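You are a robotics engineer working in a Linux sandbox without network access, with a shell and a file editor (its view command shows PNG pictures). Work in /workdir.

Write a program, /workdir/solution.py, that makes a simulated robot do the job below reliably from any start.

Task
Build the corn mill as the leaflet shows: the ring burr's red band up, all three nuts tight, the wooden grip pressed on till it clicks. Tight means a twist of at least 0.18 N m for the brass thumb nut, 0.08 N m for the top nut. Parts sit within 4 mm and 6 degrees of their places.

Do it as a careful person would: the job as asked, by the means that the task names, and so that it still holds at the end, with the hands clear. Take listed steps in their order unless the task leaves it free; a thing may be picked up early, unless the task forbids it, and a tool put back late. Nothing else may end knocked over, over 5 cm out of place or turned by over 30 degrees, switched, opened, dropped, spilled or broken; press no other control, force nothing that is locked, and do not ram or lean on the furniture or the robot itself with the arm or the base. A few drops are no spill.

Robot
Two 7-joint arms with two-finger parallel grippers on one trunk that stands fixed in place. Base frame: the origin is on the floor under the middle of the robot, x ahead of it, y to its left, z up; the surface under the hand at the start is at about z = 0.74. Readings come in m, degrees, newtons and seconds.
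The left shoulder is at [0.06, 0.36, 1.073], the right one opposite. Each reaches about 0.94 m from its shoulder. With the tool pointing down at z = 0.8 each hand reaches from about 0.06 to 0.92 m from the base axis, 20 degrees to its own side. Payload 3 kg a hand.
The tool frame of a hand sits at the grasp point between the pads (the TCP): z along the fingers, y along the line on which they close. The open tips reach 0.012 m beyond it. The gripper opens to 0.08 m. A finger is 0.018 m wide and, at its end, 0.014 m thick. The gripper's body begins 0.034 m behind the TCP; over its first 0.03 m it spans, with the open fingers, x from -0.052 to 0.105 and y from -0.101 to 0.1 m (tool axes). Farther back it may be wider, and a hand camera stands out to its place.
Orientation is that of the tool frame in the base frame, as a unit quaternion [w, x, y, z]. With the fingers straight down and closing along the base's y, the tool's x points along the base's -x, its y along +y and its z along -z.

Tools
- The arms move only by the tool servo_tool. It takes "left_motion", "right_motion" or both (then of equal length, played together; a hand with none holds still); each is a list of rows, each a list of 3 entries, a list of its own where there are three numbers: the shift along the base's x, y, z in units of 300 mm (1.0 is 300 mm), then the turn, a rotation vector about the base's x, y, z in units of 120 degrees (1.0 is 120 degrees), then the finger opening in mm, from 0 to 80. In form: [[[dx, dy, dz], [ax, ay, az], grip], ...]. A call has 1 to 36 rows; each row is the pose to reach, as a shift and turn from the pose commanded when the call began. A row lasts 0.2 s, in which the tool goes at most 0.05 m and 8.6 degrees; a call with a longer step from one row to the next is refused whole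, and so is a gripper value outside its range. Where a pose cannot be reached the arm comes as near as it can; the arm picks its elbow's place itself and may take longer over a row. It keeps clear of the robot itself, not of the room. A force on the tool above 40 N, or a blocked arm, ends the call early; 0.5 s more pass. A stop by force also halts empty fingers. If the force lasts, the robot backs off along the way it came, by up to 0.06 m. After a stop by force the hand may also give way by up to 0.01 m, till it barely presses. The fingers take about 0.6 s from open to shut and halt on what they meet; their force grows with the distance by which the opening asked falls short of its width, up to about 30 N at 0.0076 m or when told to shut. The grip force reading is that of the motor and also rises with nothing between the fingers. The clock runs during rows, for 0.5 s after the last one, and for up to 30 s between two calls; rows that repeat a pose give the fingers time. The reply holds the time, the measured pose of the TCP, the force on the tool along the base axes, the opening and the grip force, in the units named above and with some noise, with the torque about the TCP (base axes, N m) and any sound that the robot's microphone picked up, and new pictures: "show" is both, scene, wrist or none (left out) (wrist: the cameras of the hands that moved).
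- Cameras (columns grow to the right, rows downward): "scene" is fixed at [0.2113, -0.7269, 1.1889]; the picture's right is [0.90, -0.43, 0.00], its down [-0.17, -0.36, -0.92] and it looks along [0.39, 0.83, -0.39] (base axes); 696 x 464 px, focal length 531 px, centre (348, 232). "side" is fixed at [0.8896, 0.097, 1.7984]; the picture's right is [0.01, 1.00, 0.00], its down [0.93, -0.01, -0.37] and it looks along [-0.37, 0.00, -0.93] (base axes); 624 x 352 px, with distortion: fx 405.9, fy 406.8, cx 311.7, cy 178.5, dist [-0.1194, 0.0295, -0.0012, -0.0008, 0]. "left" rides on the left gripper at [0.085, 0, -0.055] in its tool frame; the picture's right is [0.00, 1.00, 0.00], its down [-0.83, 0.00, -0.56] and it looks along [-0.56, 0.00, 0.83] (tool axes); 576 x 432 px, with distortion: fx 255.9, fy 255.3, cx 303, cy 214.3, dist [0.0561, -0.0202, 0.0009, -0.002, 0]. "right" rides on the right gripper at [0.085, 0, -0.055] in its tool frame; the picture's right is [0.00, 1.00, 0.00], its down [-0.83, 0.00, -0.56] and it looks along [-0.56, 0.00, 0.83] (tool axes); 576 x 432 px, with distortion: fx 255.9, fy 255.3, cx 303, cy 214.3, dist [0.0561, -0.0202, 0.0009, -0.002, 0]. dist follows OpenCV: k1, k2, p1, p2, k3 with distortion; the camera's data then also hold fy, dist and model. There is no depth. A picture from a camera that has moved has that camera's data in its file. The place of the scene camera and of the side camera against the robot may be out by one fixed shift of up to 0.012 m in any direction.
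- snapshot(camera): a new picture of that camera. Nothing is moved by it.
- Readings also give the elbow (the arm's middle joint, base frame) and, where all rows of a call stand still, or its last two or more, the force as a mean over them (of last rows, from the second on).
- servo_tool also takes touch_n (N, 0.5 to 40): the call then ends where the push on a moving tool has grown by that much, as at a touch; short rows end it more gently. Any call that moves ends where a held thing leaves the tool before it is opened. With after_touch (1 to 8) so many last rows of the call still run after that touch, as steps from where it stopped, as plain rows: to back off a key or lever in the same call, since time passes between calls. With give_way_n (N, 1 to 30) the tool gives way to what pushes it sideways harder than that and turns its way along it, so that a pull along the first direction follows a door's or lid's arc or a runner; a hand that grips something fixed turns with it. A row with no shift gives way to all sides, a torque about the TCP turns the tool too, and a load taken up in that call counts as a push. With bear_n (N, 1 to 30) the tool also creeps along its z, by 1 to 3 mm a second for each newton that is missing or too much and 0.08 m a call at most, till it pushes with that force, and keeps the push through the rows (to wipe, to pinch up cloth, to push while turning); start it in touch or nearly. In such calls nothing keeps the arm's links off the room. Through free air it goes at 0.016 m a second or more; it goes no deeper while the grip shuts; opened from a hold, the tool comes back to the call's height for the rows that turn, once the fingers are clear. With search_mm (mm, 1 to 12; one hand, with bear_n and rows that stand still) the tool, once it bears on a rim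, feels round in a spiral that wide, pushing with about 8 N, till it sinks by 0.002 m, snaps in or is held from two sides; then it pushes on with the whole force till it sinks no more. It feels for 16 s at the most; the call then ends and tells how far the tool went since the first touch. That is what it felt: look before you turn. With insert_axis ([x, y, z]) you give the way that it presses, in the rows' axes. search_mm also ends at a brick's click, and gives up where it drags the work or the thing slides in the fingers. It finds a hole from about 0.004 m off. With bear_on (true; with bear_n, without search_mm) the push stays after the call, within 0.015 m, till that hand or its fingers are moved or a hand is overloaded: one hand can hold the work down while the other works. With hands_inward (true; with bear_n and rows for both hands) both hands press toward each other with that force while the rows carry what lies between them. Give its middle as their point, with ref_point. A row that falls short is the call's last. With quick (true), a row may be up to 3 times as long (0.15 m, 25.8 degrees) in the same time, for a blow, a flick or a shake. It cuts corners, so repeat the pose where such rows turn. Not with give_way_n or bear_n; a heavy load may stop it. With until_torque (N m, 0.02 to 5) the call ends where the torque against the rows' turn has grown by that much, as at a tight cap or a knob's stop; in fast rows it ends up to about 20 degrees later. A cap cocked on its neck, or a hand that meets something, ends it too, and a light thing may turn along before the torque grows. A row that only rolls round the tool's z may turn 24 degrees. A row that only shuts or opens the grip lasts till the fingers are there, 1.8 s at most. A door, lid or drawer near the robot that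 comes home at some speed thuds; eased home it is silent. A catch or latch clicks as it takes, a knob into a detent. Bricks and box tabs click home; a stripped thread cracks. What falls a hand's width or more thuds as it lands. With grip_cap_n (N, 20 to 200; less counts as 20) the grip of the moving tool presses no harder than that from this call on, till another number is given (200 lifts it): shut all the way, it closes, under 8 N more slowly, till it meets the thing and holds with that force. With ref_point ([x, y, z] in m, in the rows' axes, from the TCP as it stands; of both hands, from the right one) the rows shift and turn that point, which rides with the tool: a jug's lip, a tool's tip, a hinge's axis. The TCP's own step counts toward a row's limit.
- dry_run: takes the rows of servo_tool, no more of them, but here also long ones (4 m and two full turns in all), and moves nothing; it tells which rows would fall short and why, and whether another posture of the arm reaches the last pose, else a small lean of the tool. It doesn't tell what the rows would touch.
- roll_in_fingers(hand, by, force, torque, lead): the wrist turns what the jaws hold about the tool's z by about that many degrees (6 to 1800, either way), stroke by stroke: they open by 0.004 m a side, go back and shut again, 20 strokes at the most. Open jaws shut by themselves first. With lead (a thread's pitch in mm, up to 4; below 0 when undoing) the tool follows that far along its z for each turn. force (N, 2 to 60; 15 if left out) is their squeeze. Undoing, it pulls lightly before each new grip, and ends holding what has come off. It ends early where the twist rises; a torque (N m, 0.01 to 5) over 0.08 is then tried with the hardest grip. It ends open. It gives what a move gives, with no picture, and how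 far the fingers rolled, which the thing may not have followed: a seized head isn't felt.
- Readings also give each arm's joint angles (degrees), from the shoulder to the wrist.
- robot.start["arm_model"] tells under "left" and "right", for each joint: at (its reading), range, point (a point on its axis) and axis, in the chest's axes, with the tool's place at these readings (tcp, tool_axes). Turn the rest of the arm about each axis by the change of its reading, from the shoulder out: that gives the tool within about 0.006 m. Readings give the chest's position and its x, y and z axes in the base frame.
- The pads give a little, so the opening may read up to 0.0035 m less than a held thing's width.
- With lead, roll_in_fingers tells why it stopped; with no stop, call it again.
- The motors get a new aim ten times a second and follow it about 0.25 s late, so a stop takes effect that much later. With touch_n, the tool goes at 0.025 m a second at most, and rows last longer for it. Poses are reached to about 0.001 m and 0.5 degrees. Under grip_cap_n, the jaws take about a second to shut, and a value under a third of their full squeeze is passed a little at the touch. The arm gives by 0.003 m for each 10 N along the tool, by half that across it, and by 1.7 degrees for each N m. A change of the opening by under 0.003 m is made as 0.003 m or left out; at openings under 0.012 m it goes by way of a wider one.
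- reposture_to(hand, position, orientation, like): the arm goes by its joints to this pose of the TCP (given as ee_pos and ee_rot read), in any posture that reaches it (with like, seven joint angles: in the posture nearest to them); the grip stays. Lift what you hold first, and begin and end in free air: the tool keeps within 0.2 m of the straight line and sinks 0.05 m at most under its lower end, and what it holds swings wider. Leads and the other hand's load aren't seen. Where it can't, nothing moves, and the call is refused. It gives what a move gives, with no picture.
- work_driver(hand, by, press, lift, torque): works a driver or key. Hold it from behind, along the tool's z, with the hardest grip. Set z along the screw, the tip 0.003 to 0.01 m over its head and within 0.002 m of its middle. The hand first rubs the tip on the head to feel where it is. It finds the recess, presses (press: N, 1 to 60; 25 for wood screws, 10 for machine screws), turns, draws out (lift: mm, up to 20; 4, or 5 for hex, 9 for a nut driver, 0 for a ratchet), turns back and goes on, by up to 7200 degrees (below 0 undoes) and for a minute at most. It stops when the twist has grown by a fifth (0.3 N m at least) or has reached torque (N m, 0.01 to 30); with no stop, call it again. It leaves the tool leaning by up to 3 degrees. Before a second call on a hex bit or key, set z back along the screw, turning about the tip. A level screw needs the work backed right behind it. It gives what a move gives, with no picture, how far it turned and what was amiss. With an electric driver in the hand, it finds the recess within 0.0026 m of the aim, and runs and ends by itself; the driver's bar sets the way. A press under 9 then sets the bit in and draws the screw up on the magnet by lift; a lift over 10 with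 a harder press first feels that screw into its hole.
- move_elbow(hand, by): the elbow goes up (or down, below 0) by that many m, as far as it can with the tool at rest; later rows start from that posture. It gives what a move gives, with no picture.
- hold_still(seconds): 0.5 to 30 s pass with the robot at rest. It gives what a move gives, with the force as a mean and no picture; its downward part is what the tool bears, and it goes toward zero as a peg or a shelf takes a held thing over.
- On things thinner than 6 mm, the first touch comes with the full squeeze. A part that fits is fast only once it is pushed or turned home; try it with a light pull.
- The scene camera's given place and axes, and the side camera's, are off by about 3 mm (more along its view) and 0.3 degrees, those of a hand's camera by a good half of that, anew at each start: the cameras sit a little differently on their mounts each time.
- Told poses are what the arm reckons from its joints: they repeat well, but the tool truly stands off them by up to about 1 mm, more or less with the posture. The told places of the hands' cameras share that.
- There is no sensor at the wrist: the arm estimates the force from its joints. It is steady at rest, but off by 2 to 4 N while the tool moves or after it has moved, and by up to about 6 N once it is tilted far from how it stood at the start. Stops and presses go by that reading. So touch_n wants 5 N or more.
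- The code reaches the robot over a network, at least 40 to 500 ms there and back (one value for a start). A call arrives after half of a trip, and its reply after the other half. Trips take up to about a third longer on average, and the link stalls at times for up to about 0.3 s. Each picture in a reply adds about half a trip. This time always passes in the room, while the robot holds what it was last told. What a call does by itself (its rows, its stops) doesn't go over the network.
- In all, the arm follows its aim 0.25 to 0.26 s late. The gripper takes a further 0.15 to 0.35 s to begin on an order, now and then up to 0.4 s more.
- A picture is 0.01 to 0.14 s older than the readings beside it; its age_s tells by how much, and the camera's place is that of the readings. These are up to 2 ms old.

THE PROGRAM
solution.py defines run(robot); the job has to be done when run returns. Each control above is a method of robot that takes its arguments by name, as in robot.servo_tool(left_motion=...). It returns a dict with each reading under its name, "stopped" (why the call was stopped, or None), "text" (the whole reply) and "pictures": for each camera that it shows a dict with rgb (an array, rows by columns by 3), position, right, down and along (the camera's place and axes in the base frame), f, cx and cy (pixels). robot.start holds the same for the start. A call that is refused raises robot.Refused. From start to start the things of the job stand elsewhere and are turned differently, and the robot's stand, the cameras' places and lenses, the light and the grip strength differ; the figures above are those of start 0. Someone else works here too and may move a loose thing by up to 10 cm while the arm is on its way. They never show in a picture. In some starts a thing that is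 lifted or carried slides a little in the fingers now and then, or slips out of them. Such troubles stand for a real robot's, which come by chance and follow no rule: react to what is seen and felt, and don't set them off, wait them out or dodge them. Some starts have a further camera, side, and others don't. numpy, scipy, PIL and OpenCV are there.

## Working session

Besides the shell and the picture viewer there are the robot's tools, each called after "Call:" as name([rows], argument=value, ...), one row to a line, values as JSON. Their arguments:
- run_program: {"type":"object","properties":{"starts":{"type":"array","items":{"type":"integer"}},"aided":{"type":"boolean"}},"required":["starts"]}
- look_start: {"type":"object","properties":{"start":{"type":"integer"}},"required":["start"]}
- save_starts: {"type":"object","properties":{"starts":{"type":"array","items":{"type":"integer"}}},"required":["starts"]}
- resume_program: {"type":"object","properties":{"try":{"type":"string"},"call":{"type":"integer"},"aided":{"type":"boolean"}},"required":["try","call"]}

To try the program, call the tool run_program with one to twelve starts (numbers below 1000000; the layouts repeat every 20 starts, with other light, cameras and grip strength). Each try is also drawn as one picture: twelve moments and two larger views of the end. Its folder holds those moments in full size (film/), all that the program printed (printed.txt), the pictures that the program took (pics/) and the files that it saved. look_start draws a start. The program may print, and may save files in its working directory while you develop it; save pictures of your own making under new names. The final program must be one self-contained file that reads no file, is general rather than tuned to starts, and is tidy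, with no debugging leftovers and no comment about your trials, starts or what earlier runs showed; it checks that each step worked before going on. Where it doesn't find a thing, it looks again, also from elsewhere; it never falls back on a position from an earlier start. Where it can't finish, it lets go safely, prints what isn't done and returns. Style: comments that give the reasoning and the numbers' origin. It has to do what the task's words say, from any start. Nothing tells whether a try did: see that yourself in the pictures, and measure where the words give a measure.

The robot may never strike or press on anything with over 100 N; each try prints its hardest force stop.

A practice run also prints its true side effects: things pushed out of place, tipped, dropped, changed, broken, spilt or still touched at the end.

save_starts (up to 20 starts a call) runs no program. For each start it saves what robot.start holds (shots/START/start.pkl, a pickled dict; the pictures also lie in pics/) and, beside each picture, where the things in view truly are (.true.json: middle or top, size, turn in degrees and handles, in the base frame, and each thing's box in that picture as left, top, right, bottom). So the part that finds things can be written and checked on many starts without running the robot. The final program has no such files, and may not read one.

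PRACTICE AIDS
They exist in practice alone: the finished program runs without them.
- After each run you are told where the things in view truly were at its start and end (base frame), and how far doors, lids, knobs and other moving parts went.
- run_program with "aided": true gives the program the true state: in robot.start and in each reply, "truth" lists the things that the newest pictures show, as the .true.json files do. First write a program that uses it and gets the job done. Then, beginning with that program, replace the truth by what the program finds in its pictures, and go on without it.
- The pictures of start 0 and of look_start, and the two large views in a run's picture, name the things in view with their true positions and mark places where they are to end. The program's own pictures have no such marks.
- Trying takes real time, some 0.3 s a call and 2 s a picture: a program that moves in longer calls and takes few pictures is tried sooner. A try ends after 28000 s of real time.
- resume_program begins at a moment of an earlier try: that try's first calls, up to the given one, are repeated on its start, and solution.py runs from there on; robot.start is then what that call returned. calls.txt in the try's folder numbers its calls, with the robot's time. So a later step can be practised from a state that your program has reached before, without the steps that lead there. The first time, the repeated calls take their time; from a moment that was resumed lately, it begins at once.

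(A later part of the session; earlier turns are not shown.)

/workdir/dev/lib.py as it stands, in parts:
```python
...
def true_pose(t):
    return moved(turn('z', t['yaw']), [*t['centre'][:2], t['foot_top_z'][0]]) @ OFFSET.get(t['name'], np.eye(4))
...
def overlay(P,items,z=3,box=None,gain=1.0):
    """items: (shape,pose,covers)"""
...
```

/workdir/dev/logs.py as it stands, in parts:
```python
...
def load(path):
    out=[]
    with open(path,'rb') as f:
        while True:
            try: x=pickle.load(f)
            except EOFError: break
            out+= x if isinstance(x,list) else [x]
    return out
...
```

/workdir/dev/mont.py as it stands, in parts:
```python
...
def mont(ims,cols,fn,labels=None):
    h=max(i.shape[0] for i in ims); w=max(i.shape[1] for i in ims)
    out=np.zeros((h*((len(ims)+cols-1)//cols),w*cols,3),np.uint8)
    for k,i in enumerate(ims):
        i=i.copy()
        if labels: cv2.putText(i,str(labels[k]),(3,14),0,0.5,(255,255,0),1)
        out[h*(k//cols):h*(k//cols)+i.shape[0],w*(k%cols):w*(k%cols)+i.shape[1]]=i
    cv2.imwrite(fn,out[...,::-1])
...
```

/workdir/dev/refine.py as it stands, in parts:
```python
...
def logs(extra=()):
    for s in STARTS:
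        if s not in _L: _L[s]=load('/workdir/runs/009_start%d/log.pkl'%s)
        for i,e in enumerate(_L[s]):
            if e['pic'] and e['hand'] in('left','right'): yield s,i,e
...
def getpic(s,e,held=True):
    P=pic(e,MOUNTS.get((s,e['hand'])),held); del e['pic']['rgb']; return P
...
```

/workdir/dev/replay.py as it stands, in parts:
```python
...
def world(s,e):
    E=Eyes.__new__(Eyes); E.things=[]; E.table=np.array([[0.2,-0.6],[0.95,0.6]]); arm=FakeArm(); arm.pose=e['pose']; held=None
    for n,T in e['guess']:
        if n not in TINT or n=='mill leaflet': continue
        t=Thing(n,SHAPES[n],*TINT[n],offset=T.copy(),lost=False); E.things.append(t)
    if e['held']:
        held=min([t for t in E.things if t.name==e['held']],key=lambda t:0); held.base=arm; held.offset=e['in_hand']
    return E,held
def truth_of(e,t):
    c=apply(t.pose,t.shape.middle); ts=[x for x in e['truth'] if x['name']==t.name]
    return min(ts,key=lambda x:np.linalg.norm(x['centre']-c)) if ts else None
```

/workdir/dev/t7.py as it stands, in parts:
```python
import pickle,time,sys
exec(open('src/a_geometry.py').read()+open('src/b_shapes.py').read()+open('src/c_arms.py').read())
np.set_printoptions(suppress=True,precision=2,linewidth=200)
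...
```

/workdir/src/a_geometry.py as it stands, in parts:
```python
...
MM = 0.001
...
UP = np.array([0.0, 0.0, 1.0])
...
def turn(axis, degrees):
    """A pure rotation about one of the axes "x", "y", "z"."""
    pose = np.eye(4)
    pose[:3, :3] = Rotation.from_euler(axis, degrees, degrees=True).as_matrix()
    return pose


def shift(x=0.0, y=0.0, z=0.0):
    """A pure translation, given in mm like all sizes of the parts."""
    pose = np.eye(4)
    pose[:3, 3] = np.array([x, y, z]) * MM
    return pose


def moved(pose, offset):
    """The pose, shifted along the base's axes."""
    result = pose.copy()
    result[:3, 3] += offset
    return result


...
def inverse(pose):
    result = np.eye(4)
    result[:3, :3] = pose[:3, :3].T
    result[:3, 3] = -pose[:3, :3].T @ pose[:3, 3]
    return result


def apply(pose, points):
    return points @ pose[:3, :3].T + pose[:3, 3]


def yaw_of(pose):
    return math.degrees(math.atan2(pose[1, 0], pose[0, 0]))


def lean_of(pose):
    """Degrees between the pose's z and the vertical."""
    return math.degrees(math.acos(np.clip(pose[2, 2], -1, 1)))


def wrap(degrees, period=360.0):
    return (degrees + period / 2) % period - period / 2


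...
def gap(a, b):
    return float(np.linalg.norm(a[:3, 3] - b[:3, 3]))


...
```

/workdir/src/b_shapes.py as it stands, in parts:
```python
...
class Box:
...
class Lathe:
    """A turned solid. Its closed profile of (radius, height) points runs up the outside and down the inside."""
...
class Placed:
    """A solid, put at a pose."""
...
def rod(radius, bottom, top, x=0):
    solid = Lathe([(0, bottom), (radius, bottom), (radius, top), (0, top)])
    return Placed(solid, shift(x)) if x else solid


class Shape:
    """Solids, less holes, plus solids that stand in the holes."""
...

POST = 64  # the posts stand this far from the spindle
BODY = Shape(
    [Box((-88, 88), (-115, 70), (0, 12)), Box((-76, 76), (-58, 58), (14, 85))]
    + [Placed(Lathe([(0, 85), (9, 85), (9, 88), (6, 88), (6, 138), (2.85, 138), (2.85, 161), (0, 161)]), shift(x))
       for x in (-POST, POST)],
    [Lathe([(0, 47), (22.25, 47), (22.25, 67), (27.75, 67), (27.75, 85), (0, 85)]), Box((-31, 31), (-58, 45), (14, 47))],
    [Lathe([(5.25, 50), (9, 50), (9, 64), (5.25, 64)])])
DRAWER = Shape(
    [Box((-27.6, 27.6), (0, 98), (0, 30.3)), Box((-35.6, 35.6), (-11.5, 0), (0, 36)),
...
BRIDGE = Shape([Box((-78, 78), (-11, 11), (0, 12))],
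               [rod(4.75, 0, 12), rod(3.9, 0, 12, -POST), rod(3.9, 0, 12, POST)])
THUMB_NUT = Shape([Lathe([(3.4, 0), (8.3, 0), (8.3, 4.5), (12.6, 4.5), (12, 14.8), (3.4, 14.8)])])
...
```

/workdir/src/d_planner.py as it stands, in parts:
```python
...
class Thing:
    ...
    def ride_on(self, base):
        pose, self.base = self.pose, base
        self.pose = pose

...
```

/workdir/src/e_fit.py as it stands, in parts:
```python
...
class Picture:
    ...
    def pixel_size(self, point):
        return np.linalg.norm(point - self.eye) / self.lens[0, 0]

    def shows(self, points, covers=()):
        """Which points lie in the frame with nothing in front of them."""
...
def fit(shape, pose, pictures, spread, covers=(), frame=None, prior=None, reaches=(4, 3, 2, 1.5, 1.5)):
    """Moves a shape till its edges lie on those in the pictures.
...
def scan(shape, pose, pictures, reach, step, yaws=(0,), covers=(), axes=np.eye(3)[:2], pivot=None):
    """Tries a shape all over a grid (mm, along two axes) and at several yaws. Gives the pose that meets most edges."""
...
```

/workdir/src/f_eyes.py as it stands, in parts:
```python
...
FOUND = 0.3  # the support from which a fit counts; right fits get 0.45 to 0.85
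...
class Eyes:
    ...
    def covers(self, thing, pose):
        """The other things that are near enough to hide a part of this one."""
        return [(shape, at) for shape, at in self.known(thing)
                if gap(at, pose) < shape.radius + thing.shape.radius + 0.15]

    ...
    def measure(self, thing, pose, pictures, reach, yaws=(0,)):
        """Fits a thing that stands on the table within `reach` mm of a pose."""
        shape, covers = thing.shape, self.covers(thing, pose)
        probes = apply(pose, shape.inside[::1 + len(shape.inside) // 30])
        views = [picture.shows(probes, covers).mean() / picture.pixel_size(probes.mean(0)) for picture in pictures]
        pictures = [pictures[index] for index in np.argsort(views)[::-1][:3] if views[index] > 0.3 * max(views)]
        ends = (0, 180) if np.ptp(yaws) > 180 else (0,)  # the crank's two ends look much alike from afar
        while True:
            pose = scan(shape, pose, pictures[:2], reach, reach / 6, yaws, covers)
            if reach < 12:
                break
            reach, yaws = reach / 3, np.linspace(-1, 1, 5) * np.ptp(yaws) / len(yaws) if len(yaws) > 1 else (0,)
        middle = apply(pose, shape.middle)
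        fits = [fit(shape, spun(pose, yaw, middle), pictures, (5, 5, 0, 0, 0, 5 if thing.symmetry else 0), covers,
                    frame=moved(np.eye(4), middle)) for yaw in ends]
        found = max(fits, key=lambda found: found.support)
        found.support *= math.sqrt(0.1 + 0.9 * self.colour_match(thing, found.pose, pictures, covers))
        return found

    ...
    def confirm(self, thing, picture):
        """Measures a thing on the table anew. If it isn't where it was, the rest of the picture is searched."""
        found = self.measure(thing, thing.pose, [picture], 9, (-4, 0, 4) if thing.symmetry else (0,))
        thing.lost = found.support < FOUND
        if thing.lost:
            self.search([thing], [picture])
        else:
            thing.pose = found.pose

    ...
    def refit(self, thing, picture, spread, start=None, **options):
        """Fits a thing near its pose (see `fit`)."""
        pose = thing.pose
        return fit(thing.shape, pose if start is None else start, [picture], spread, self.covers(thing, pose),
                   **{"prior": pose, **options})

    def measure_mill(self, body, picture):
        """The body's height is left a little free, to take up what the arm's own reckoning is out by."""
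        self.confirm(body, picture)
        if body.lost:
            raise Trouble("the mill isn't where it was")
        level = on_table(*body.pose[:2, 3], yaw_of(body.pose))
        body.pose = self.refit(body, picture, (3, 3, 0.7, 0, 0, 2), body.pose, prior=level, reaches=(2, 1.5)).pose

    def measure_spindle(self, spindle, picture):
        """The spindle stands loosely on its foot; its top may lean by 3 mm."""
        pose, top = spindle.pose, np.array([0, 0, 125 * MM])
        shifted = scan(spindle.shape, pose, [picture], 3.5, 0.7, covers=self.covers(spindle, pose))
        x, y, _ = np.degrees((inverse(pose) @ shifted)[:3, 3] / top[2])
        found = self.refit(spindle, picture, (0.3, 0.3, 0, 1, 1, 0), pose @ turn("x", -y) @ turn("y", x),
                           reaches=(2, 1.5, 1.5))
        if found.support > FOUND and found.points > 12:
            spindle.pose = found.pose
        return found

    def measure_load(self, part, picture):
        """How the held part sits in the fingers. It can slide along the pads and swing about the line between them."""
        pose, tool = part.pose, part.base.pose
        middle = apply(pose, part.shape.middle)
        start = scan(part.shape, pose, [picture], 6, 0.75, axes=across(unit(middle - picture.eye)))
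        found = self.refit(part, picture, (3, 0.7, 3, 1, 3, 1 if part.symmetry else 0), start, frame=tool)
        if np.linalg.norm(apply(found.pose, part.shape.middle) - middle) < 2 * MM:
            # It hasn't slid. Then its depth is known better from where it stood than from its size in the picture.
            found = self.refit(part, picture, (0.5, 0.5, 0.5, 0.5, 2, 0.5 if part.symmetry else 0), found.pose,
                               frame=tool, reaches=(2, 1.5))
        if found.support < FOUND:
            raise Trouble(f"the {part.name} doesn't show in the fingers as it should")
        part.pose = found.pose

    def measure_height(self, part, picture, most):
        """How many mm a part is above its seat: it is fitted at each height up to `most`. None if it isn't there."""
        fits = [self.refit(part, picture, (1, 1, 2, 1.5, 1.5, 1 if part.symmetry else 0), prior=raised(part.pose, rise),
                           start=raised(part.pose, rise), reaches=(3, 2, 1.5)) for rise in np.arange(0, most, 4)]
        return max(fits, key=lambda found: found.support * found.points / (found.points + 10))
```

View /workdir/v/a.png

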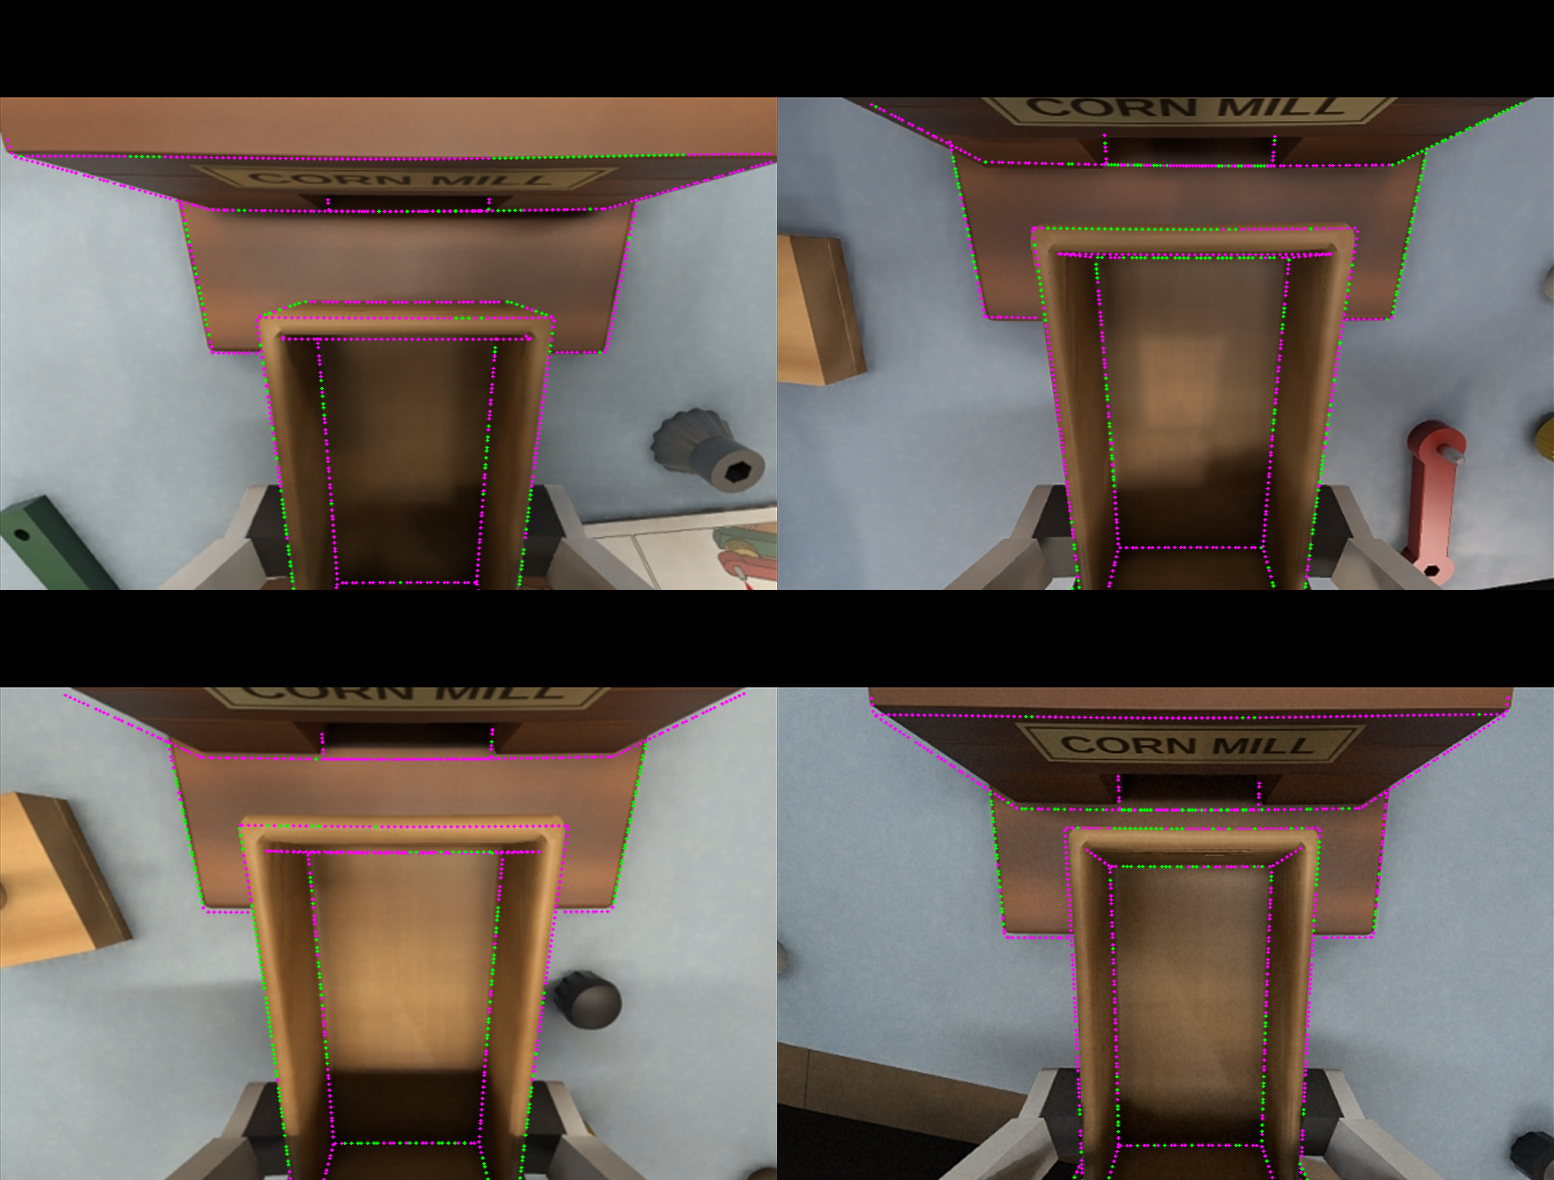

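```bash
cd /workdir && python - <<'E'
def sub(path, old, new, count=1):
    s=open(path).read(); assert old in s, (path, old); open(path,'w').write(s.replace(old,new,count))
p='src/b_shapes.py'
sub(p,'''POST = 64  # the posts stand this far from the spindle
BODY = Shape(
    [Box((-88, 88), (-115, 70), (0, 12)), Box((-76, 76), (-58, 58), (14, 85))]
    + [Placed(Lathe([(0, 85), (9, 85), (9, 88), (6, 88), (6, 138), (2.85, 138), (2.85, 161), (0, 161)]), shift(x))
       for x in (-POST, POST)],
''','''BODY = Shape(
    [Box((-88, 88), (-115, 70), (0, 12)), Box((-76, 76), (-58, 58), (14, 85))],
''')
sub(p,'''DRAWER = Shape(''','''POST = Shape([Lathe([(0, 0), (9, 0), (9, 3), (6, 3), (6, 53), (2.85, 53), (2.85, 76), (0, 76)])])
POST_X = 64  # the two posts stand on the body, this far from the spindle
DRAWER = Shape(''')
sub(p,"rod(3.9, 0, 12, -POST), rod(3.9, 0, 12, POST)","rod(3.9, 0, 12, -POST_X), rod(3.9, 0, 12, POST_X)")
p='src/f_eyes.py'
sub(p,'''        while True:
            pose = scan(shape, pose, pictures[:2], reach, reach / 6, yaws, covers)
            if reach < 12:
                break
''','''        while pictures:
            pose = scan(shape, pose, pictures[:2], reach, reach / 6, yaws, covers)
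            if reach / 6 * MM < 2 * pictures[0].pixel_size(probes.mean(0)):  # from 2 pixels off, the fit takes over
                break
''')
s=open(p).read()
a=s.index('    def measure_spindle'); b=s.index('    def measure_load')
s=s[:a]+'''    def measure_pin(self, pin, picture):
        """Leans the spindle or a post about its foot, till its top is where the picture shows it.

        The spindle does lean, by up to 3 mm. And what is measured right beside the fingers is hardly put out by the
        camera's errors.
        """
        pose = pin.pose
        shifted = scan(pin.shape, pose, [picture], 3.5, 0.7, covers=self.covers(pin, pose))
        x, y, _ = np.degrees((inverse(pose) @ shifted)[:3, 3] / (0.85 * pin.shape.high[2]))
        found = self.refit(pin, picture, (0.3, 0.3, 0, 1, 1, 0), pose @ turn("x", -y) @ turn("y", x),
                           reaches=(2, 1.5, 1.5))
        if found.support > FOUND and found.points > 12:
            pin.pose = found.pose
        return found

'''+s[b:]
a=s.index('    def measure_height')
s=s[:a]+'''    def measure_rise(self, part, picture, way):
        """Fits a part at each 4 mm of the way (a vector) that it may be short of its seat, and gives the best fit."""
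        shares = np.linspace(0, 1, 2 + int(np.linalg.norm(way) / (4 * MM)))
        spread = (1, 1, 2, 1.5, 1.5, 1 if part.symmetry else 0) if way[2] > np.hypot(*way[:2]) else (1, 2, 1, 1, 1, 1)
        fits = [self.refit(part, picture, spread, start, prior=start, reaches=(3, 2, 1.5))
                for start in (moved(part.pose, share * way) for share in shares)]
        return max(fits, key=lambda found: found.support * found.points / (found.points + 10))
'''
open(p,'w').write(s)
p='dev/replay.py'
sub(p,'''    if e['held']:''','''    body=next(t for t in E.things if t.name=='mill body'); E.posts=[Thing('post',POST,base=body,offset=shift(x,0,85)) for x in(-64,64)]; E.things+=E.posts
    if e['held']:''')
E
cat > /tmp/t1.py <<'E'
import sys; sys.path.insert(0,'/workdir/dev')
from replay import *
rng=np.random.default_rng(0)
SEAT={'spindle':(50,20),'cone burr':(68,125),'ring burr':(67,30),'copper hopper':(87,20),'bridge':(138,30),'spacer':(150,40),'brass thumb nut':(156,8),'top nut':(186,8)}
for s,i,e in logs():
    if e['tag']=='over' and e['held'] in('meal drawer','brass thumb nut') and s not in(135,169,178):
        P=getpic(s,e,False); E,held=world(s,e); body=next(t for t in E.things if t.name=='mill body')
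        T0=body.pose.copy(); body.pose=moved(T0@turn('z',rng.normal(0,.5)),np.r_[rng.normal(0,1.5*MM,2),0])
        E.measure_mill(body,P); d=(inverse(T0)@body.pose); f=E.refit(body,P,(.1,)*6,reaches=(1.5,))
        out='%d over-%-16s body %s %.2f sup %.2f n%d'%(s,held.name,(d[:3,3]/MM).round(1),yaw_of(d),f.support,f.points)
        if held.name!='meal drawer':
            for p in E.posts:
                f=E.measure_pin(p,P); out+=' | %s %.2f n%d'%((apply(p.offset,np.array([0,0,.076]))/MM).round(1),f.support,f.points)
        print(out)
    if e['tag']=='after' and e['parts'][0] in SEAT:
        P=getpic(s,e,False); E,held=world(s,e); body=next(t for t in E.things if t.name=='mill body'); name=e['parts'][0]
        part=min([t for t in E.things if t.name==name],key=lambda t:-t.pose[2,3])
        for t in E.things:
            if t.pose[2,3]>0.75 and t is not body and t.base is None: t.ride_on(body)
        t0=time.time(); E.measure_mill(body,P); f=E.measure_rise(part,P,UP*SEAT[name][1]*MM); t=truth_of(e,part)
        print(s,'after-'+name,(inverse(body.pose)@f.pose)[:3,3].round(4)/MM,'lean %.1f sup %.2f n%d'%(lean_of(f.pose),f.support,f.points),'true',t and (round(t['foot_top_z'][0]*1000-740),t['tilt']),'%.1fs'%(time.time()-t0))
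E
export OMP_NUM_THREADS=1 OPENBLAS_NUM_THREADS=1; python /tmp/t1.py | sort -k2,2 | sed -E 's/\[ +/[/g; s/ +/ /g'
```

```text
101 after-brass thumb nut [-64.5 0.5 156.5] lean 0.3 sup 0.81 n79 true (156, 0) 0.7s
124 after-brass thumb nut [-63.8 0.5 156.7] lean 0.2 sup 0.78 n83 true (156, 0) 0.8s
135 after-brass thumb nut [-64.5 -0.1 157.1] lean 0.2 sup 0.73 n83 true (156, 0) 2.0s
147 after-brass thumb nut [-64.6 -0. 156.4] lean 0.1 sup 0.75 n79 true (156, 0) 0.6s
157 after-brass thumb nut [-64.7 0. 156.7] lean 0.2 sup 0.80 n83 true (156, 0) 0.7s
169 after-brass thumb nut [-64.3 -0.5 156.2] lean 0.2 sup 0.62 n79 true (156, 0) 0.6s
178 after-brass thumb nut [-64. -0.5 152.5] lean 0.2 sup 0.27 n75 true (160, 2) 0.7s
199 after-brass thumb nut [-64.6 0.1 156.8] lean 0.3 sup 0.83 n81 true (156, 0) 4.1s
101 after-bridge [0. 0.1 138.1] lean 0.1 sup 0.78 n232 true (138, 0) 0.9s
124 after-bridge [0.5 0.6 137.3] lean 0.3 sup 0.74 n231 true (138, 0) 1.0s
135 after-bridge [0.2 -0.3 138.6] lean 0.2 sup 0.76 n222 true (138, 0) 1.2s
147 after-bridge [-0.4 -0.4 137.8] lean 0.3 sup 0.73 n229 true (138, 0) 1.0s
157 after-bridge [0.1 -0.3 138.4] lean 0.3 sup 0.74 n230 true (138, 0) 0.9s
169 after-bridge [0.1 -0.7 137.7] lean 0.3 sup 0.73 n234 true (138, 0) 0.9s
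178 after-bridge [0.2 0.9 153.9] lean 0.4 sup 0.48 n248 true (144, 7) 1.2s
199 after-bridge [-0.1 -0.6 138.3] lean 0.3 sup 0.77 n234 true (138, 0) 1.2s
101 after-cone burr [0.1 0.1 71.8] lean 0.1 sup 0.86 n42 true (68, 0) 2.0s
103 after-cone burr [-0.2 -0.1 75.6] lean 0.3 sup 0.83 n45 true (68, 0) 1.6s
111 after-cone burr [0.1 -0.1 75.6] lean 0.3 sup 0.95 n43 true (69, 0) 2.1s
124 after-cone burr [0. -0.3 75.6] lean 0.5 sup 0.84 n45 true (68, 0) 2.1s
135 after-cone burr [0.1 -0.2 75.7] lean 0.3 sup 0.84 n42 true (68, 0) 1.8s
147 after-cone burr [-0.2 0.2 71.9] lean 0.3 sup 0.87 n39 true (68, 0) 1.8s
157 after-cone burr [0.2 -0.1 75.7] lean 0.2 sup 0.88 n40 true (68, 0) 1.8s
169 after-cone burr [0.2 0. 71.9] lean 0.2 sup 0.82 n42 true (68, 0) 1.4s
178 after-cone burr [0.1 -0.2 75.7] lean 0.3 sup 0.95 n38 true (68, 1) 2.8s
199 after-cone burr [0.1 -0.2 72. ] lean 0.2 sup 0.97 n41 true (69, 0) 2.1s
101 after-copper hopper [-0.8 -0.6 86.3] lean 0.4 sup 0.84 n382 true (87, 0) 1.1s
103 after-copper hopper [1.2 0.8 87.1] lean 0.4 sup 0.83 n403 true (87, 0) 1.0s
111 after-copper hopper [-0.3 -0.5 86.9] lean 0.3 sup 0.86 n391 true (87, 0) 1.0s
124 after-copper hopper [-0. -0.2 87.7] lean 0.6 sup 0.87 n401 true (87, 0) 0.9s
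135 after-copper hopper [0.8 -1. 87.4] lean 0.4 sup 0.77 n395 true (87, 0) 1.1s
147 after-copper hopper [0.3 -0.1 86.9] lean 0.4 sup 0.84 n381 true (87, 0) 1.2s
157 after-copper hopper [0.9 0.4 86.8] lean 0.5 sup 0.84 n385 true (87, 0) 1.0s
169 after-copper hopper [-0.5 -0.9 87.1] lean 0.3 sup 0.76 n392 true (87, 0) 0.9s
178 after-copper hopper [0.4 -0.2 99. ] lean 2.2 sup 0.60 n392 true (95, 6) 0.8s
199 after-copper hopper [0.8 0.9 86.6] lean 0.3 sup 0.85 n388 true (87, 0) 1.0s
101 after-ring burr [-0.1 0.4 66.2] lean 0.6 sup 0.76 n190 true (67, 0) 1.0s
103 after-ring burr [0.3 -0. 66.1] lean 0.4 sup 0.79 n187 true (67, 0) 0.9s
111 after-ring burr [0.4 -0.2 66.4] lean 0.4 sup 0.79 n188 true (67, 0) 1.0s
124 after-ring burr [-0.5 -0.2 66.2] lean 0.5 sup 0.79 n188 true (67, 0) 1.1s
135 after-ring burr [0.1 -0.2 65.9] lean 0.1 sup 0.78 n186 true (67, 0) 1.0s
147 after-ring burr [-0.4 -0. 66.1] lean 0.4 sup 0.76 n188 true (67, 0) 1.4s
157 after-ring burr [-0.2 0.4 66.1] lean 0.6 sup 0.76 n191 true (67, 0) 0.9s
169 after-ring burr [0.1 -0.3 66.2] lean 0.3 sup 0.78 n187 true (67, 0) 1.1s
178 after-ring burr [0.1 -0.4 67. ] lean 0.4 sup 0.30 n186 true (70, 18) 0.7s
199 after-ring burr [0.1 0.3 66.1] lean 0.5 sup 0.77 n187 true (67, 0) 1.2s
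101 after-spacer [-0.3 0.2 149.7] lean 0.2 sup 0.91 n71 true (150, 0) 1.0s
124 after-spacer [0.3 0.4 149.9] lean 0.4 sup 0.81 n68 true (150, 0) 0.8s
135 after-spacer [0.3 -0.4 149.9] lean 0.2 sup 0.68 n71 true (150, 0) 1.0s
147 after-spacer [-0.7 -0.5 151.8] lean 0.5 sup 0.78 n78 true (150, 0) 1.0s
157 after-spacer [0. -0.6 150.6] lean 0.2 sup 0.87 n74 true (150, 0) 0.9s
169 after-spacer [0.3 -0.3 150. ] lean 0.2 sup 0.86 n71 true (150, 0) 0.8s
178 after-spacer [-0.2 -0.4 167.6] lean 0.3 sup 0.27 n94 true (164, 2) 0.8s
199 after-spacer [0.4 -0.4 149.5] lean 0.2 sup 0.87 n71 true (150, 0) 1.1s
101 after-spindle [-0.2 -0. 50.3] lean 0.1 sup 0.63 n110 true (50, 0) 0.9s
103 after-spindle [0. -0.1 50.1] lean 0.1 sup 0.61 n109 true (50, 0) 0.8s
111 after-spindle [-0.2 -0.2 50.6] lean 0.3 sup 0.65 n110 true (50, 0) 1.0s
124 after-spindle [-0.1 -0. 50.3] lean 0.3 sup 0.60 n110 true (50, 0) 1.0s
135 after-spindle [-0.1 -0.1 50.5] lean 0.4 sup 0.60 n106 true (50, 0) 1.4s
147 after-spindle [0.2 0.1 50. ] lean 0.3 sup 0.58 n109 true (50, 0) 0.8s
157 after-spindle [-0.1 -0. 50.3] lean 0.1 sup 0.64 n113 true (50, 0) 0.8s
169 after-spindle [0.1 -0.2 50. ] lean 0.1 sup 0.55 n108 true (50, 0) 2.9s
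178 after-spindle [0.2 -0.1 50.2] lean 0.1 sup 0.59 n110 true (50, 0) 3.9s
199 after-spindle [0. -0.1 53.5] lean 0.2 sup 0.50 n104 true (50, 0) 0.8s
101 after-top nut [-1.8 -0.4 179.6] lean 0.9 sup 0.55 n94 true (180, 1) 0.8s
124 after-top nut [0.4 -0.1 180.6] lean 0.2 sup 0.67 n98 true (181, 0) 0.9s
135 after-top nut [-0.3 0.1 181.7] lean 0.3 sup 0.62 n100 true (181, 0) 0.6s
169 after-top nut [-0.5 0.6 182.8] lean 0.7 sup 0.65 n99 true (180, 1) 0.6s
199 after-top nut [-1. -0.3 181. ] lean 0.5 sup 0.61 n100 true (180, 1) 0.8s
101 over-brass thumb nut body [1. -0.8 -0.3] -0.00 sup 0.65 n382 | [-64. 0.7 161. ] 0.42 n61 | [64. 0. 161.] 0.00 n0
124 over-brass thumb nut body [-0.2 -1.1 0. ] 0.26 sup 0.89 n113 | [-64.1 0.5 161. ] 0.57 n21 | [64. 0. 161.] 0.00 n0
147 over-brass thumb nut body [1.6 -0.3 -0.2] 0.13 sup 0.64 n380 | [-63.9 0.1 161. ] 0.54 n68 | [64. 0. 161.] 0.65 n6
157 over-brass thumb nut body [0.5 0.9 -0.2] -0.02 sup 0.64 n384 | [-64.7 0.1 161. ] 0.60 n72 | [64. 0. 161.] 0.00 n0
199 over-brass thumb nut body [0.1 0.7 -0.3] 0.42 sup 0.58 n385 | [-64. 0.4 161. ] 0.51 n72 | [64. 0. 161.] 0.00 n0
101 over-meal drawer body [-0.3 0.3 -0.1] 0.06 sup 0.73 n340
103 over-meal drawer body [-0.2 0.2 0.6] -0.48 sup 0.74 n475
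111 over-meal drawer body [-0.5 -0.9 -0.3] 0.53 sup 0.69 n340
124 over-meal drawer body [0.1 0.4 0. ] 0.49 sup 0.67 n339
147 over-meal drawer body [0.7 0. 0.3] 0.05 sup 0.72 n468
157 over-meal drawer body [2. 3.2 -0. ] -1.29 sup 0.49 n334
199 over-meal drawer body [0.6 1.5 0.5] -0.30 sup 0.74 n447
```

```bash
cd /workdir && python - <<'E'
def sub(path, old, new, count=1):
    s=open(path).read(); assert old in s, (path, old); open(path,'w').write(s.replace(old,new,count))
p='src/f_eyes.py'
sub(p,'''        found = self.measure(thing, thing.pose, [picture], 9, (-4, 0, 4) if thing.symmetry else (0,))
''','''        yaws = np.degrees(np.linspace(-4, 4, 5) * MM / thing.shape.radius) if thing.symmetry else (0,)
        found = self.measure(thing, thing.pose, [picture], 9, yaws)
''')
E
cat > /tmp/t3.py <<'E'
import sys; sys.path.insert(0,'/workdir/dev')
from replay import *
rng=np.random.default_rng(1); R=collections.defaultdict(list); t0=time.time()
for s,i,e in logs():
    if s in(135,169,178) and e['tag']!='hover': continue
    if e['tag'] in('hover','near') or (e['tag']=='over' and e['held']=='meal drawer'):
        P=getpic(s,e,False); E,held=world(s,e)
        if e['tag']=='over': todo=[t for t in E.things if t.name=='mill body']
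        else:
            for t in E.things:
                x=truth_of(e,t) if t.name!='post' else None
                if x and t.pose[2,3]<0.745 and np.linalg.norm(x['centre']-t.pose[:3,3])<0.15 and t.name!='brass thumb nut': t.pose=true_pose(x)
            todo=[]
            for t in E.things:
                if t.tint and t.base is None and t.pose[2,3]<0.742:
                    pts=apply(t.pose,t.shape.inside); v=P.shows(pts,E.covers(t,t.pose)).mean()
                    if (gap(t.pose,P.pose)<0.3 and v>0.8 and e['tag']=='hover') or (t.name==e['parts'][0] and gap(t.pose,e['pose'])<0.13): todo.append(t)
        for t in todo:
            x=truth_of(e,t)
            if x is None or x['tilt']>3: continue
            T0=true_pose(x)
            if gap(T0,t.pose)>0.005: continue
            t.pose=moved(T0@turn('z',rng.normal(0,np.degrees(1*MM/t.shape.radius))),np.r_[rng.normal(0,2*MM,2),0])
            yaws=np.degrees(np.linspace(-4, 4, 5) * MM / t.shape.radius) if t.symmetry else (0,)
            f=E.measure(t,t.pose,[P],9,yaws); t.pose=T0
            key=(t.name,e['tag'] if t.name==e['parts'][0] else 'other'); err=gap(f.pose,T0)/MM; R[key].append((err,f.support))
            if err>2.5 or f.support<0.35: print(s,i,key,'err %.1f yaw %.1f sup %.2f n%d dist %.2f'%(err,wrap(yaw_of(f.pose)-yaw_of(T0)) if t.symmetry else 0,f.support,f.points,gap(T0,P.pose)))
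for k,v in sorted(R.items()): v=np.array(v); print(k,len(v),'err med %.1f max %.1f sup min %.2f med %.2f'%(np.median(v[:,0]),v[:,0].max(),v[:,1].min(),np.median(v[:,1])))
print(time.time()-t0)
E
export OMP_NUM_THREADS=1 OPENBLAS_NUM_THREADS=1; python /tmp/t3.py
```

```text
111 17 ('ring burr', 'other') err 2.7 yaw 0.0 sup 0.64 n194 dist 0.29
135 48 ('wooden grip', 'other') err 2.6 yaw 0.0 sup 0.76 n71 dist 0.28
157 57 ('brass thumb nut', 'near') err 3.5 yaw 0.0 sup 0.00 n0 dist 0.18
169 74 ('brass thumb nut', 'other') err 3.0 yaw 0.0 sup 0.75 n71 dist 0.27
169 97 ('wooden grip', 'hover') err 3.2 yaw 0.0 sup 0.57 n123 dist 0.17
199 5 ('meal drawer', 'hover') err 7.7 yaw 0.9 sup 0.38 n537 dist 0.16
199 6 ('ring burr', 'other') err 2.7 yaw 0.0 sup 0.55 n294 dist 0.23
199 6 ('spacer', 'other') err 3.0 yaw 0.0 sup 0.55 n69 dist 0.28
('brass thumb nut', 'hover') 14 err med 0.6 max 1.5 sup min 0.60 med 0.75
('brass thumb nut', 'near') 8 err med 0.8 max 3.5 sup min 0.00 med 0.67
('brass thumb nut', 'other') 11 err med 1.1 max 3.0 sup min 0.65 med 0.75
('bridge', 'hover') 9 err med 0.8 max 1.6 sup min 0.64 med 0.72
('bridge', 'near') 6 err med 0.7 max 1.7 sup min 0.66 med 0.72
('cone burr', 'hover') 10 err med 0.5 max 1.4 sup min 0.60 med 0.67
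('cone burr', 'near') 7 err med 0.5 max 1.4 sup min 0.52 med 0.59
('cone burr', 'other') 7 err med 1.3 max 2.3 sup min 0.49 med 0.57
('copper hopper', 'hover') 11 err med 0.7 max 1.2 sup min 0.63 med 0.77
('copper hopper', 'near') 7 err med 0.7 max 2.2 sup min 0.53 med 0.76
('copper hopper', 'other') 5 err med 1.0 max 1.2 sup min 0.67 med 0.74
('crank', 'hover') 7 err med 1.5 max 1.6 sup min 0.68 med 0.74
('crank', 'near') 4 err med 1.2 max 1.6 sup min 0.67 med 0.68
('crank', 'other') 2 err med 1.2 max 1.9 sup min 0.73 med 0.74
('meal drawer', 'hover') 13 err med 1.1 max 7.7 sup min 0.38 med 0.56
('meal drawer', 'near') 7 err med 1.0 max 1.7 sup min 0.50 med 0.52
('mill body', 'other') 8 err med 0.8 max 1.8 sup min 0.60 med 0.66
('peg block', 'other') 20 err med 0.9 max 1.8 sup min 0.65 med 0.78
('ring burr', 'hover') 10 err med 0.6 max 1.3 sup min 0.63 med 0.64
('ring burr', 'near') 7 err med 0.7 max 1.8 sup min 0.60 med 0.66
('ring burr', 'other') 8 err med 1.4 max 2.7 sup min 0.55 med 0.63
('spacer', 'hover') 8 err med 0.7 max 1.4 sup min 0.69 med 0.70
('spacer', 'near') 5 err med 0.7 max 1.5 sup min 0.63 med 0.65
('spacer', 'other') 10 err med 1.0 max 3.0 sup min 0.55 med 0.72
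('top nut', 'hover') 6 err med 0.9 max 2.0 sup min 0.39 med 0.64
('top nut', 'near') 3 err med 1.9 max 2.2 sup min 0.58 med 0.62
('top nut', 'other') 7 err med 0.5 max 1.7 sup min 0.54 med 0.74
('wooden grip', 'hover') 6 err med 1.0 max 3.2 sup min 0.45 med 0.53
('wooden grip', 'near') 3 err med 1.0 max 1.2 sup min 0.48 med 0.49
('wooden grip', 'other') 3 err med 1.1 max 2.6 sup min 0.67 med 0.74
75.172607421875
```

```bash
cd /workdir && cat > /tmp/t2.py <<'E'
import sys; sys.path.insert(0,'/workdir/dev')
from replay import *
ims=[]
for s,i,e in logs():
    if (s,i) not in((199,5),(169,97),(199,6),(101,6)): continue
    P=getpic(s,e,False); E,held=world(s,e); t=next(t for t in E.things if t.name==e['parts'][0]); t.pose=true_pose(truth_of(e,t))
    f=E.refit(t,P,(2,2,0,0,0,1)); print(f.support,gap(f.pose,t.pose))
    ims.append(overlay(P,[(t.shape,f.pose,[])],600))
mont(ims,2,'/workdir/v/a.png')
E
export OMP_NUM_THREADS=1 OPENBLAS_NUM_THREADS=1; python /tmp/t2.py
```

```text
0.5116370093936119 3.003842789765785e-05
0.17275210312692477 0.0008140480967764046
0.29430667183156534 0.0003885902566597825
0.4092772876389404 0.0005880049769470982
```

View /workdir/v/a.png

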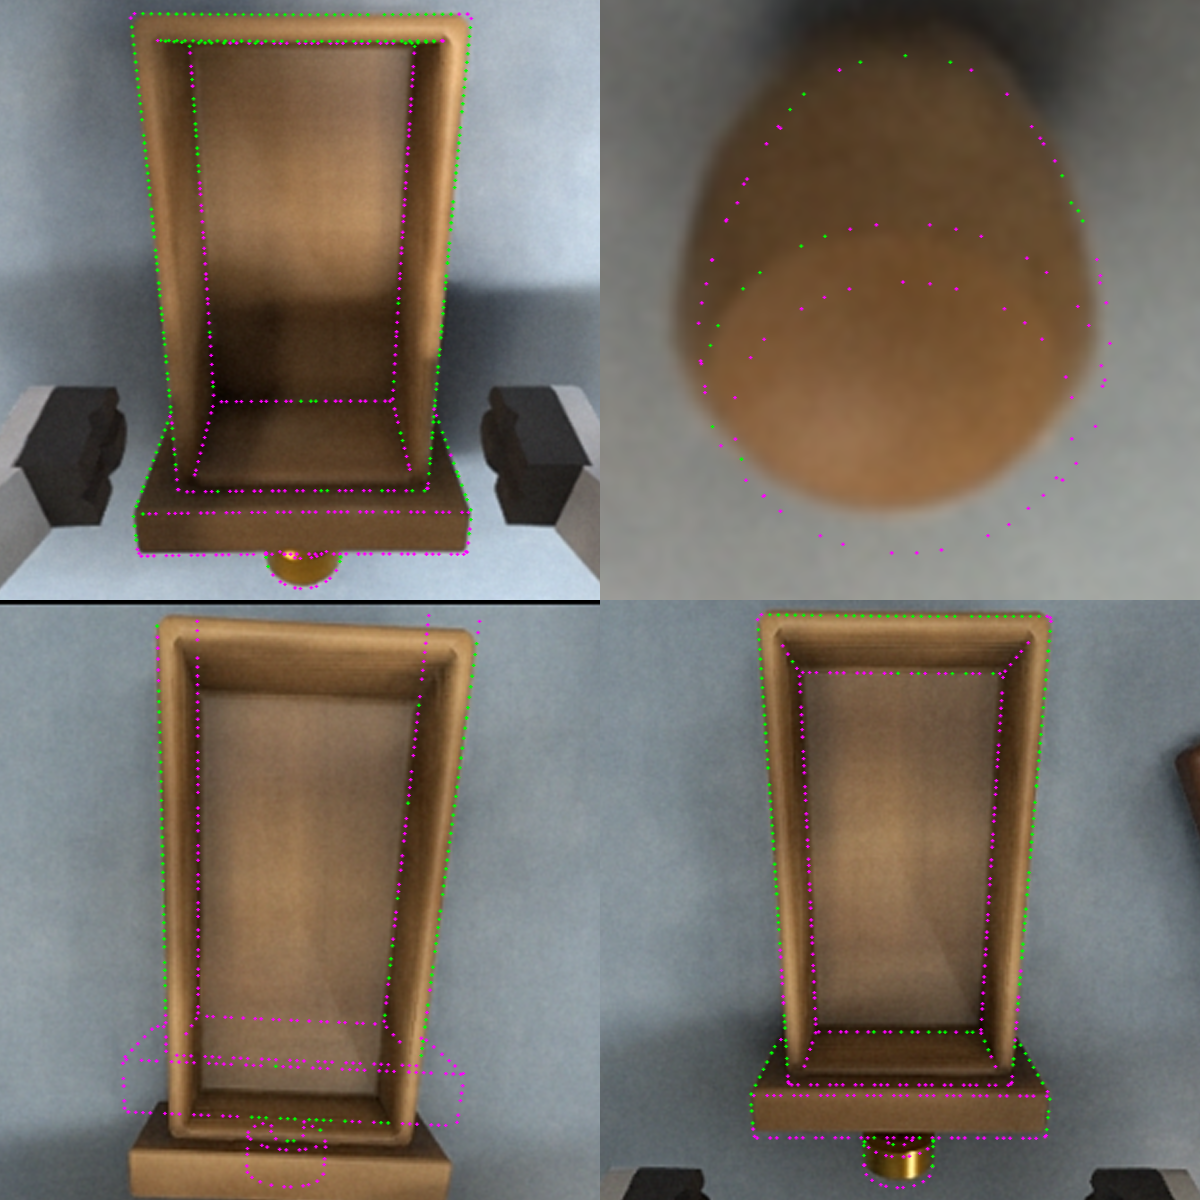

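```bash
cd /workdir && grep "STATE\|LOOK" runs/014_start0/notes.txt | cut -c1-190 | sed -E 's/ +/ /g' | tail -42; python - <<'E'
import pickle
s=pickle.load(open('/workdir/shots/0/start.pkl','rb')); print(s['arm_model']['left']['range'])
E
grep -h "fingers rolled" runs/009_start101/notes.txt | sed -E 's/ +/ /g' | cut -c1-330 | head -8; grep -A1 "fingers rolled" runs/009_start1{01,24,99}/notes.txt | grep "LOOK.*thumb" | cut -c1-170 | sed -E 's/ +/ /g'
```

```text
STATE deg 60 down 5.0 side 0.0 tool -46 nut 122.0 z 0.921 sp 148.0 0.79 rel -26 crank 102.0 3 F [ 0.2 -0.9 4.9] tcp [0.5518 0.0933 0.9405] [0.554, 0.115, 0.82]
STATE deg 60 down 7.0 side 0.0 tool -45 nut 62.0 z 0.92 sp 92.0 0.79 rel -30 crank 47.0 3 F [-0.9 -1.7 9.4] tcp [0.5516 0.0944 0.9407] [0.554, 0.115, 0.82]
STATE deg 60 down 7.0 side 3.0 tool -46 nut 2.0 z 0.92 sp 34.0 0.79 rel -32 crank -10.0 3 F [-1.2 -3.1 10.2] tcp [0.5523 0.0955 0.9412] [0.554, 0.115, 0.82]
STATE deg 60 down 7.0 side 4.5 tool -46 nut -59.0 z 0.92 sp -22.0 0.79 rel -37 crank -68.0 3 F [-3.5 -7.9 10. ] tcp [0.5524 0.0967 0.9407] [0.554, 0.114, 0.82]
STATE deg 60 down 8.5 side 4.5 tool -46 nut -120.0 z 0.92 sp -79.0 0.79 rel -41 crank -125.0 2 F [-3.8 -6.4 13.4] tcp [0.552 0.0962 0.9409] [0.554, 0.114, 0.82]
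STATE deg 60 down 8.5 side 6.0 tool -46 nut -179.0 z 0.92 sp -139.0 0.79 rel -40 crank 177.0 2 F [ -4.7 -13.4 14.6] tcp [0.553 0.0952 0.9406] [0.554, 0.115, 0.82]
STATE steer tool 15 nut -177.0 z 0.92 sp -136.0 0.79 rel -41 crank 174.0 3 F [-1.5 -2.1 -3.1] tcp [0.5508 0.0934 0.941 ] [0.554, 0.115, 0.82]
 LOOK 6 after top nut [0.553, 0.094, 0.931] in body [ -1.2 -1.5 180. ] yaw 9 tilt 1 [0.92, 0.941] 
 LOOK 6 after crank [0.514, 0.098, 0.919] in body [ 0. -1.4 166. ] yaw -0 tilt 3 [0.906, 0.933] 
 LOOK 7 crank crank [0.514, 0.098, 0.919] in body [ 0. -1.4 166. ] yaw -0 tilt 3 [0.906, 0.933] 
 LOOK 8 hover wooden grip [0.514, -0.11, 0.756] in body [ 16.3 205.4 0. ] yaw 111 tilt 0 [0.74, 0.773] 
 LOOK 9 near wooden grip [0.514, -0.11, 0.756] in body [ 16.3 205.4 0. ] yaw 111 tilt 0 [0.74, 0.773] 
 LOOK 10 lifted wooden grip [0.514, -0.11, 0.805] in body [ 16.3 205.4 49. ] yaw 111 tilt 0 [0.789, 0.822] 
 LOOK 11 over wooden grip [0.475, 0.101, 0.973] in body [ 77.1 -0.3 216. ] yaw 150 tilt 0 [0.956, 0.99] 
 LOOK 12 entry wooden grip [0.476, 0.101, 0.951] in body [ 76.1 -0.4 194. ] yaw 150 tilt 0 [0.934, 0.967] 
 LOOK 12 entry crank [0.514, 0.098, 0.919] in body [ 0. -1.4 166. ] yaw -0 tilt 3 [0.906, 0.933] 
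 LOOK 13 touch wooden grip [0.475, 0.102, 0.933] in body [ 77.2 -1.3 177. ] yaw 150 tilt 0 [0.917, 0.95] 
 LOOK 13 touch crank [0.514, 0.098, 0.919] in body [ 0. -2.1 164. ] yaw 1 tilt 4 [0.904, 0.933] 
 LOOK 14 press wooden grip [0.475, 0.102, 0.933] in body [ 77.2 -1.3 176. ] yaw 150 tilt 0 [0.916, 0.95] 
 LOOK 14 press crank [0.514, 0.098, 0.919] in body [ 0. -2.1 164. ] yaw 1 tilt 4 [0.904, 0.933] 
 LOOK 15 press wooden grip [0.475, 0.102, 0.933] in body [ 77.2 -1.3 176. ] yaw 150 tilt 0 [0.916, 0.949] 
 LOOK 15 press crank [0.514, 0.098, 0.919] in body [ 0. -2.1 164. ] yaw 1 tilt 4 [0.904, 0.933] 
 LOOK 16 press wooden grip [0.475, 0.102, 0.933] in body [ 77.2 -1.3 176. ] yaw 150 tilt 1 [0.916, 0.949] 
 LOOK 16 press crank [0.514, 0.098, 0.919] in body [ 0. -1.4 164. ] yaw -0 tilt 4 [0.904, 0.933] 
 LOOK 17 press wooden grip [0.475, 0.102, 0.932] in body [ 77.2 -1.3 175. ] yaw 150 tilt 1 [0.915, 0.949] 
 LOOK 17 press crank [0.514, 0.098, 0.919] in body [ 0. -1.4 164. ] yaw -0 tilt 4 [0.904, 0.933] 
 LOOK 18 press wooden grip [0.475, 0.102, 0.932] in body [ 77.2 -1.3 175. ] yaw 150 tilt 1 [0.915, 0.949] 
 LOOK 18 press crank [0.514, 0.098, 0.919] in body [ 0. -1.4 164. ] yaw -0 tilt 4 [0.904, 0.933] 
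 LOOK 19 press wooden grip [0.475, 0.102, 0.932] in body [ 77.2 -1.3 175. ] yaw 150 tilt 1 [0.915, 0.949] 
 LOOK 19 press crank [0.514, 0.098, 0.919] in body [ 0. -1.4 164. ] yaw -0 tilt 4 [0.904, 0.933] 
 LOOK 20 press wooden grip [0.475, 0.102, 0.931] in body [ 77.2 -1.3 174. ] yaw 150 tilt 4 [0.914, 0.949] 
 LOOK 20 press crank [0.514, 0.098, 0.918] in body [ 0. -1.4 164. ] yaw -0 tilt 4 [0.904, 0.933] 
 LOOK 21 press wooden grip [0.475, 0.102, 0.931] in body [ 77.2 -1.3 174. ] yaw 150 tilt 4 [0.914, 0.949] 
 LOOK 21 press crank [0.515, 0.098, 0.919] in body [ -1. -1.5 164. ] yaw -0 tilt 4 [0.904, 0.933] 
 LOOK 22 pull wooden grip [0.475, 0.101, 0.936] in body [ 77.1 -0.3 179. ] yaw 150 tilt 1 [0.919, 0.953] 
 LOOK 22 pull crank [0.513, 0.097, 0.921] in body [ 0.9 -1. 170. ] yaw 1 tilt 1 [0.91, 0.933] 
 LOOK 23 placed wooden grip [0.475, 0.101, 0.932] in body [ 77.1 -0.3 174. ] yaw 150 tilt 4 [0.914, 0.949] 
 LOOK 24 after wooden grip [0.475, 0.101, 0.932] in body [ 77.1 -0.3 174. ] yaw 150 tilt 4 [0.914, 0.95] 
 LOOK 24 after mill body [0.554, 0.115, 0.82] in body [0. 0. 0.] yaw -0 tilt 0 [0.74, 0.901] 
 LOOK 24 after spindle [0.553, 0.093, 0.862] in body [-1.3 -0.5 50. ] yaw 53 tilt 1 [0.79, 0.934] 
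 LOOK 25 end crank [0.514, 0.097, 0.919] in body [ -0.1 -1.1 165. ] yaw 1 tilt 4 [0.905, 0.933] 
 LOOK 25 end top nut [0.554, 0.094, 0.931] in body [ -2.2 -1.6 181. ] yaw 13 tilt 1 [0.921, 0.941] 
[[-164.0, 164.0], [-99.0, 99.0], [-164.0, 164.0], [6.0, 174.0], [-164.0, 164.0], [-33.0, 179.0], [-209.0, 119.0]]
#278 roll_ left {'by': 450, 'lead': 1.0, 'torque': 0.12} t 394.2 (43.7) p [0.4805 0.0069 0.9478] F [-0.6 0.9 0.1] T [-0.18 -0.16 -0.25] w 38.6 0.0 q [ 17 10 23 126 -5 44 -122] ['fingers rolled: 450.0', 'strokes: 4']
#280 roll_ left {'by': 450, 'lead': 1.0, 'torque': 0.12} t 433.5 (48.3) p [0.4806 0.0074 0.9467] F [-0.2 0.7 -0.8] T [-0.1 0.03 -0.1 ] w 38.6 0.0 q [ 21 10 19 126 -3 44 -34] ['fingers rolled: 450.0', 'strokes: 4']
#282 roll_ left {'by': 450, 'lead': 1.0, 'torque': 0.12} t 464.3 (47.0) p [0.4796 0.0087 0.9457] F [-0.2 -0.3 0.7] T [ 0.17 -0.08 -0.09] w 38.9 0.0 q [ 11 11 29 126 -6 44 -122] ['fingers rolled: 450.0', 'strokes: 4']
#284 roll_ left {'by': 450, 'lead': 1.0, 'torque': 0.12} t 503.2 (53.8) p [0.4791 0.0083 0.9455] F [-2.3 0.8 -0.2] T [-0.19 -0.21 -0.05] w 38.6 0.1 q [ 18 10 22 126 -3 44 -34] ['fingers rolled: 450.0', 'strokes: 4']
#286 roll_ left {'by': 450, 'lead': 1.0, 'torque': 0.12} t 533.4 (42.7) p [0.4774 0.0088 0.9456] F [ 0.2 0.5 -0.6] T [-0.01 -0.09 -0.13] w 38.3 0.0 q [ 9 11 31 126 -6 45 -122] ['fingers rolled: 450.0', 'strokes: 4']
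#288 roll_ left {'by': 450, 'lead': 1.0, 'torque': 0.12} t 564.1 (40.6) p [0.4784 0.0079 0.9524] F [-1.3 0.4 -0.7] T [-0.07 -0.13 -0.12] w 0.0 0.1 q [ 9 10 31 126 -6 46 -120] ['fingers rolled: 205.0', 'strokes: 2', 'stopped: the grip shut on nothing']
#290 roll_ left {'by': 450, 'lead': 1.0, 'torque': 0.12} t 566.3 (4.0) p [0.4784 0.0079 0.9524] F [-1.2 0.1 -1. ] T [-0.05 -0.12 -0.12] w 0.0 0.0 q [ 9 10 31 126 -6 46 -120] ['fingers rolled: 0.0', 'strokes: 0', 'stopped: the jaws are shut, and hold nothing']
```

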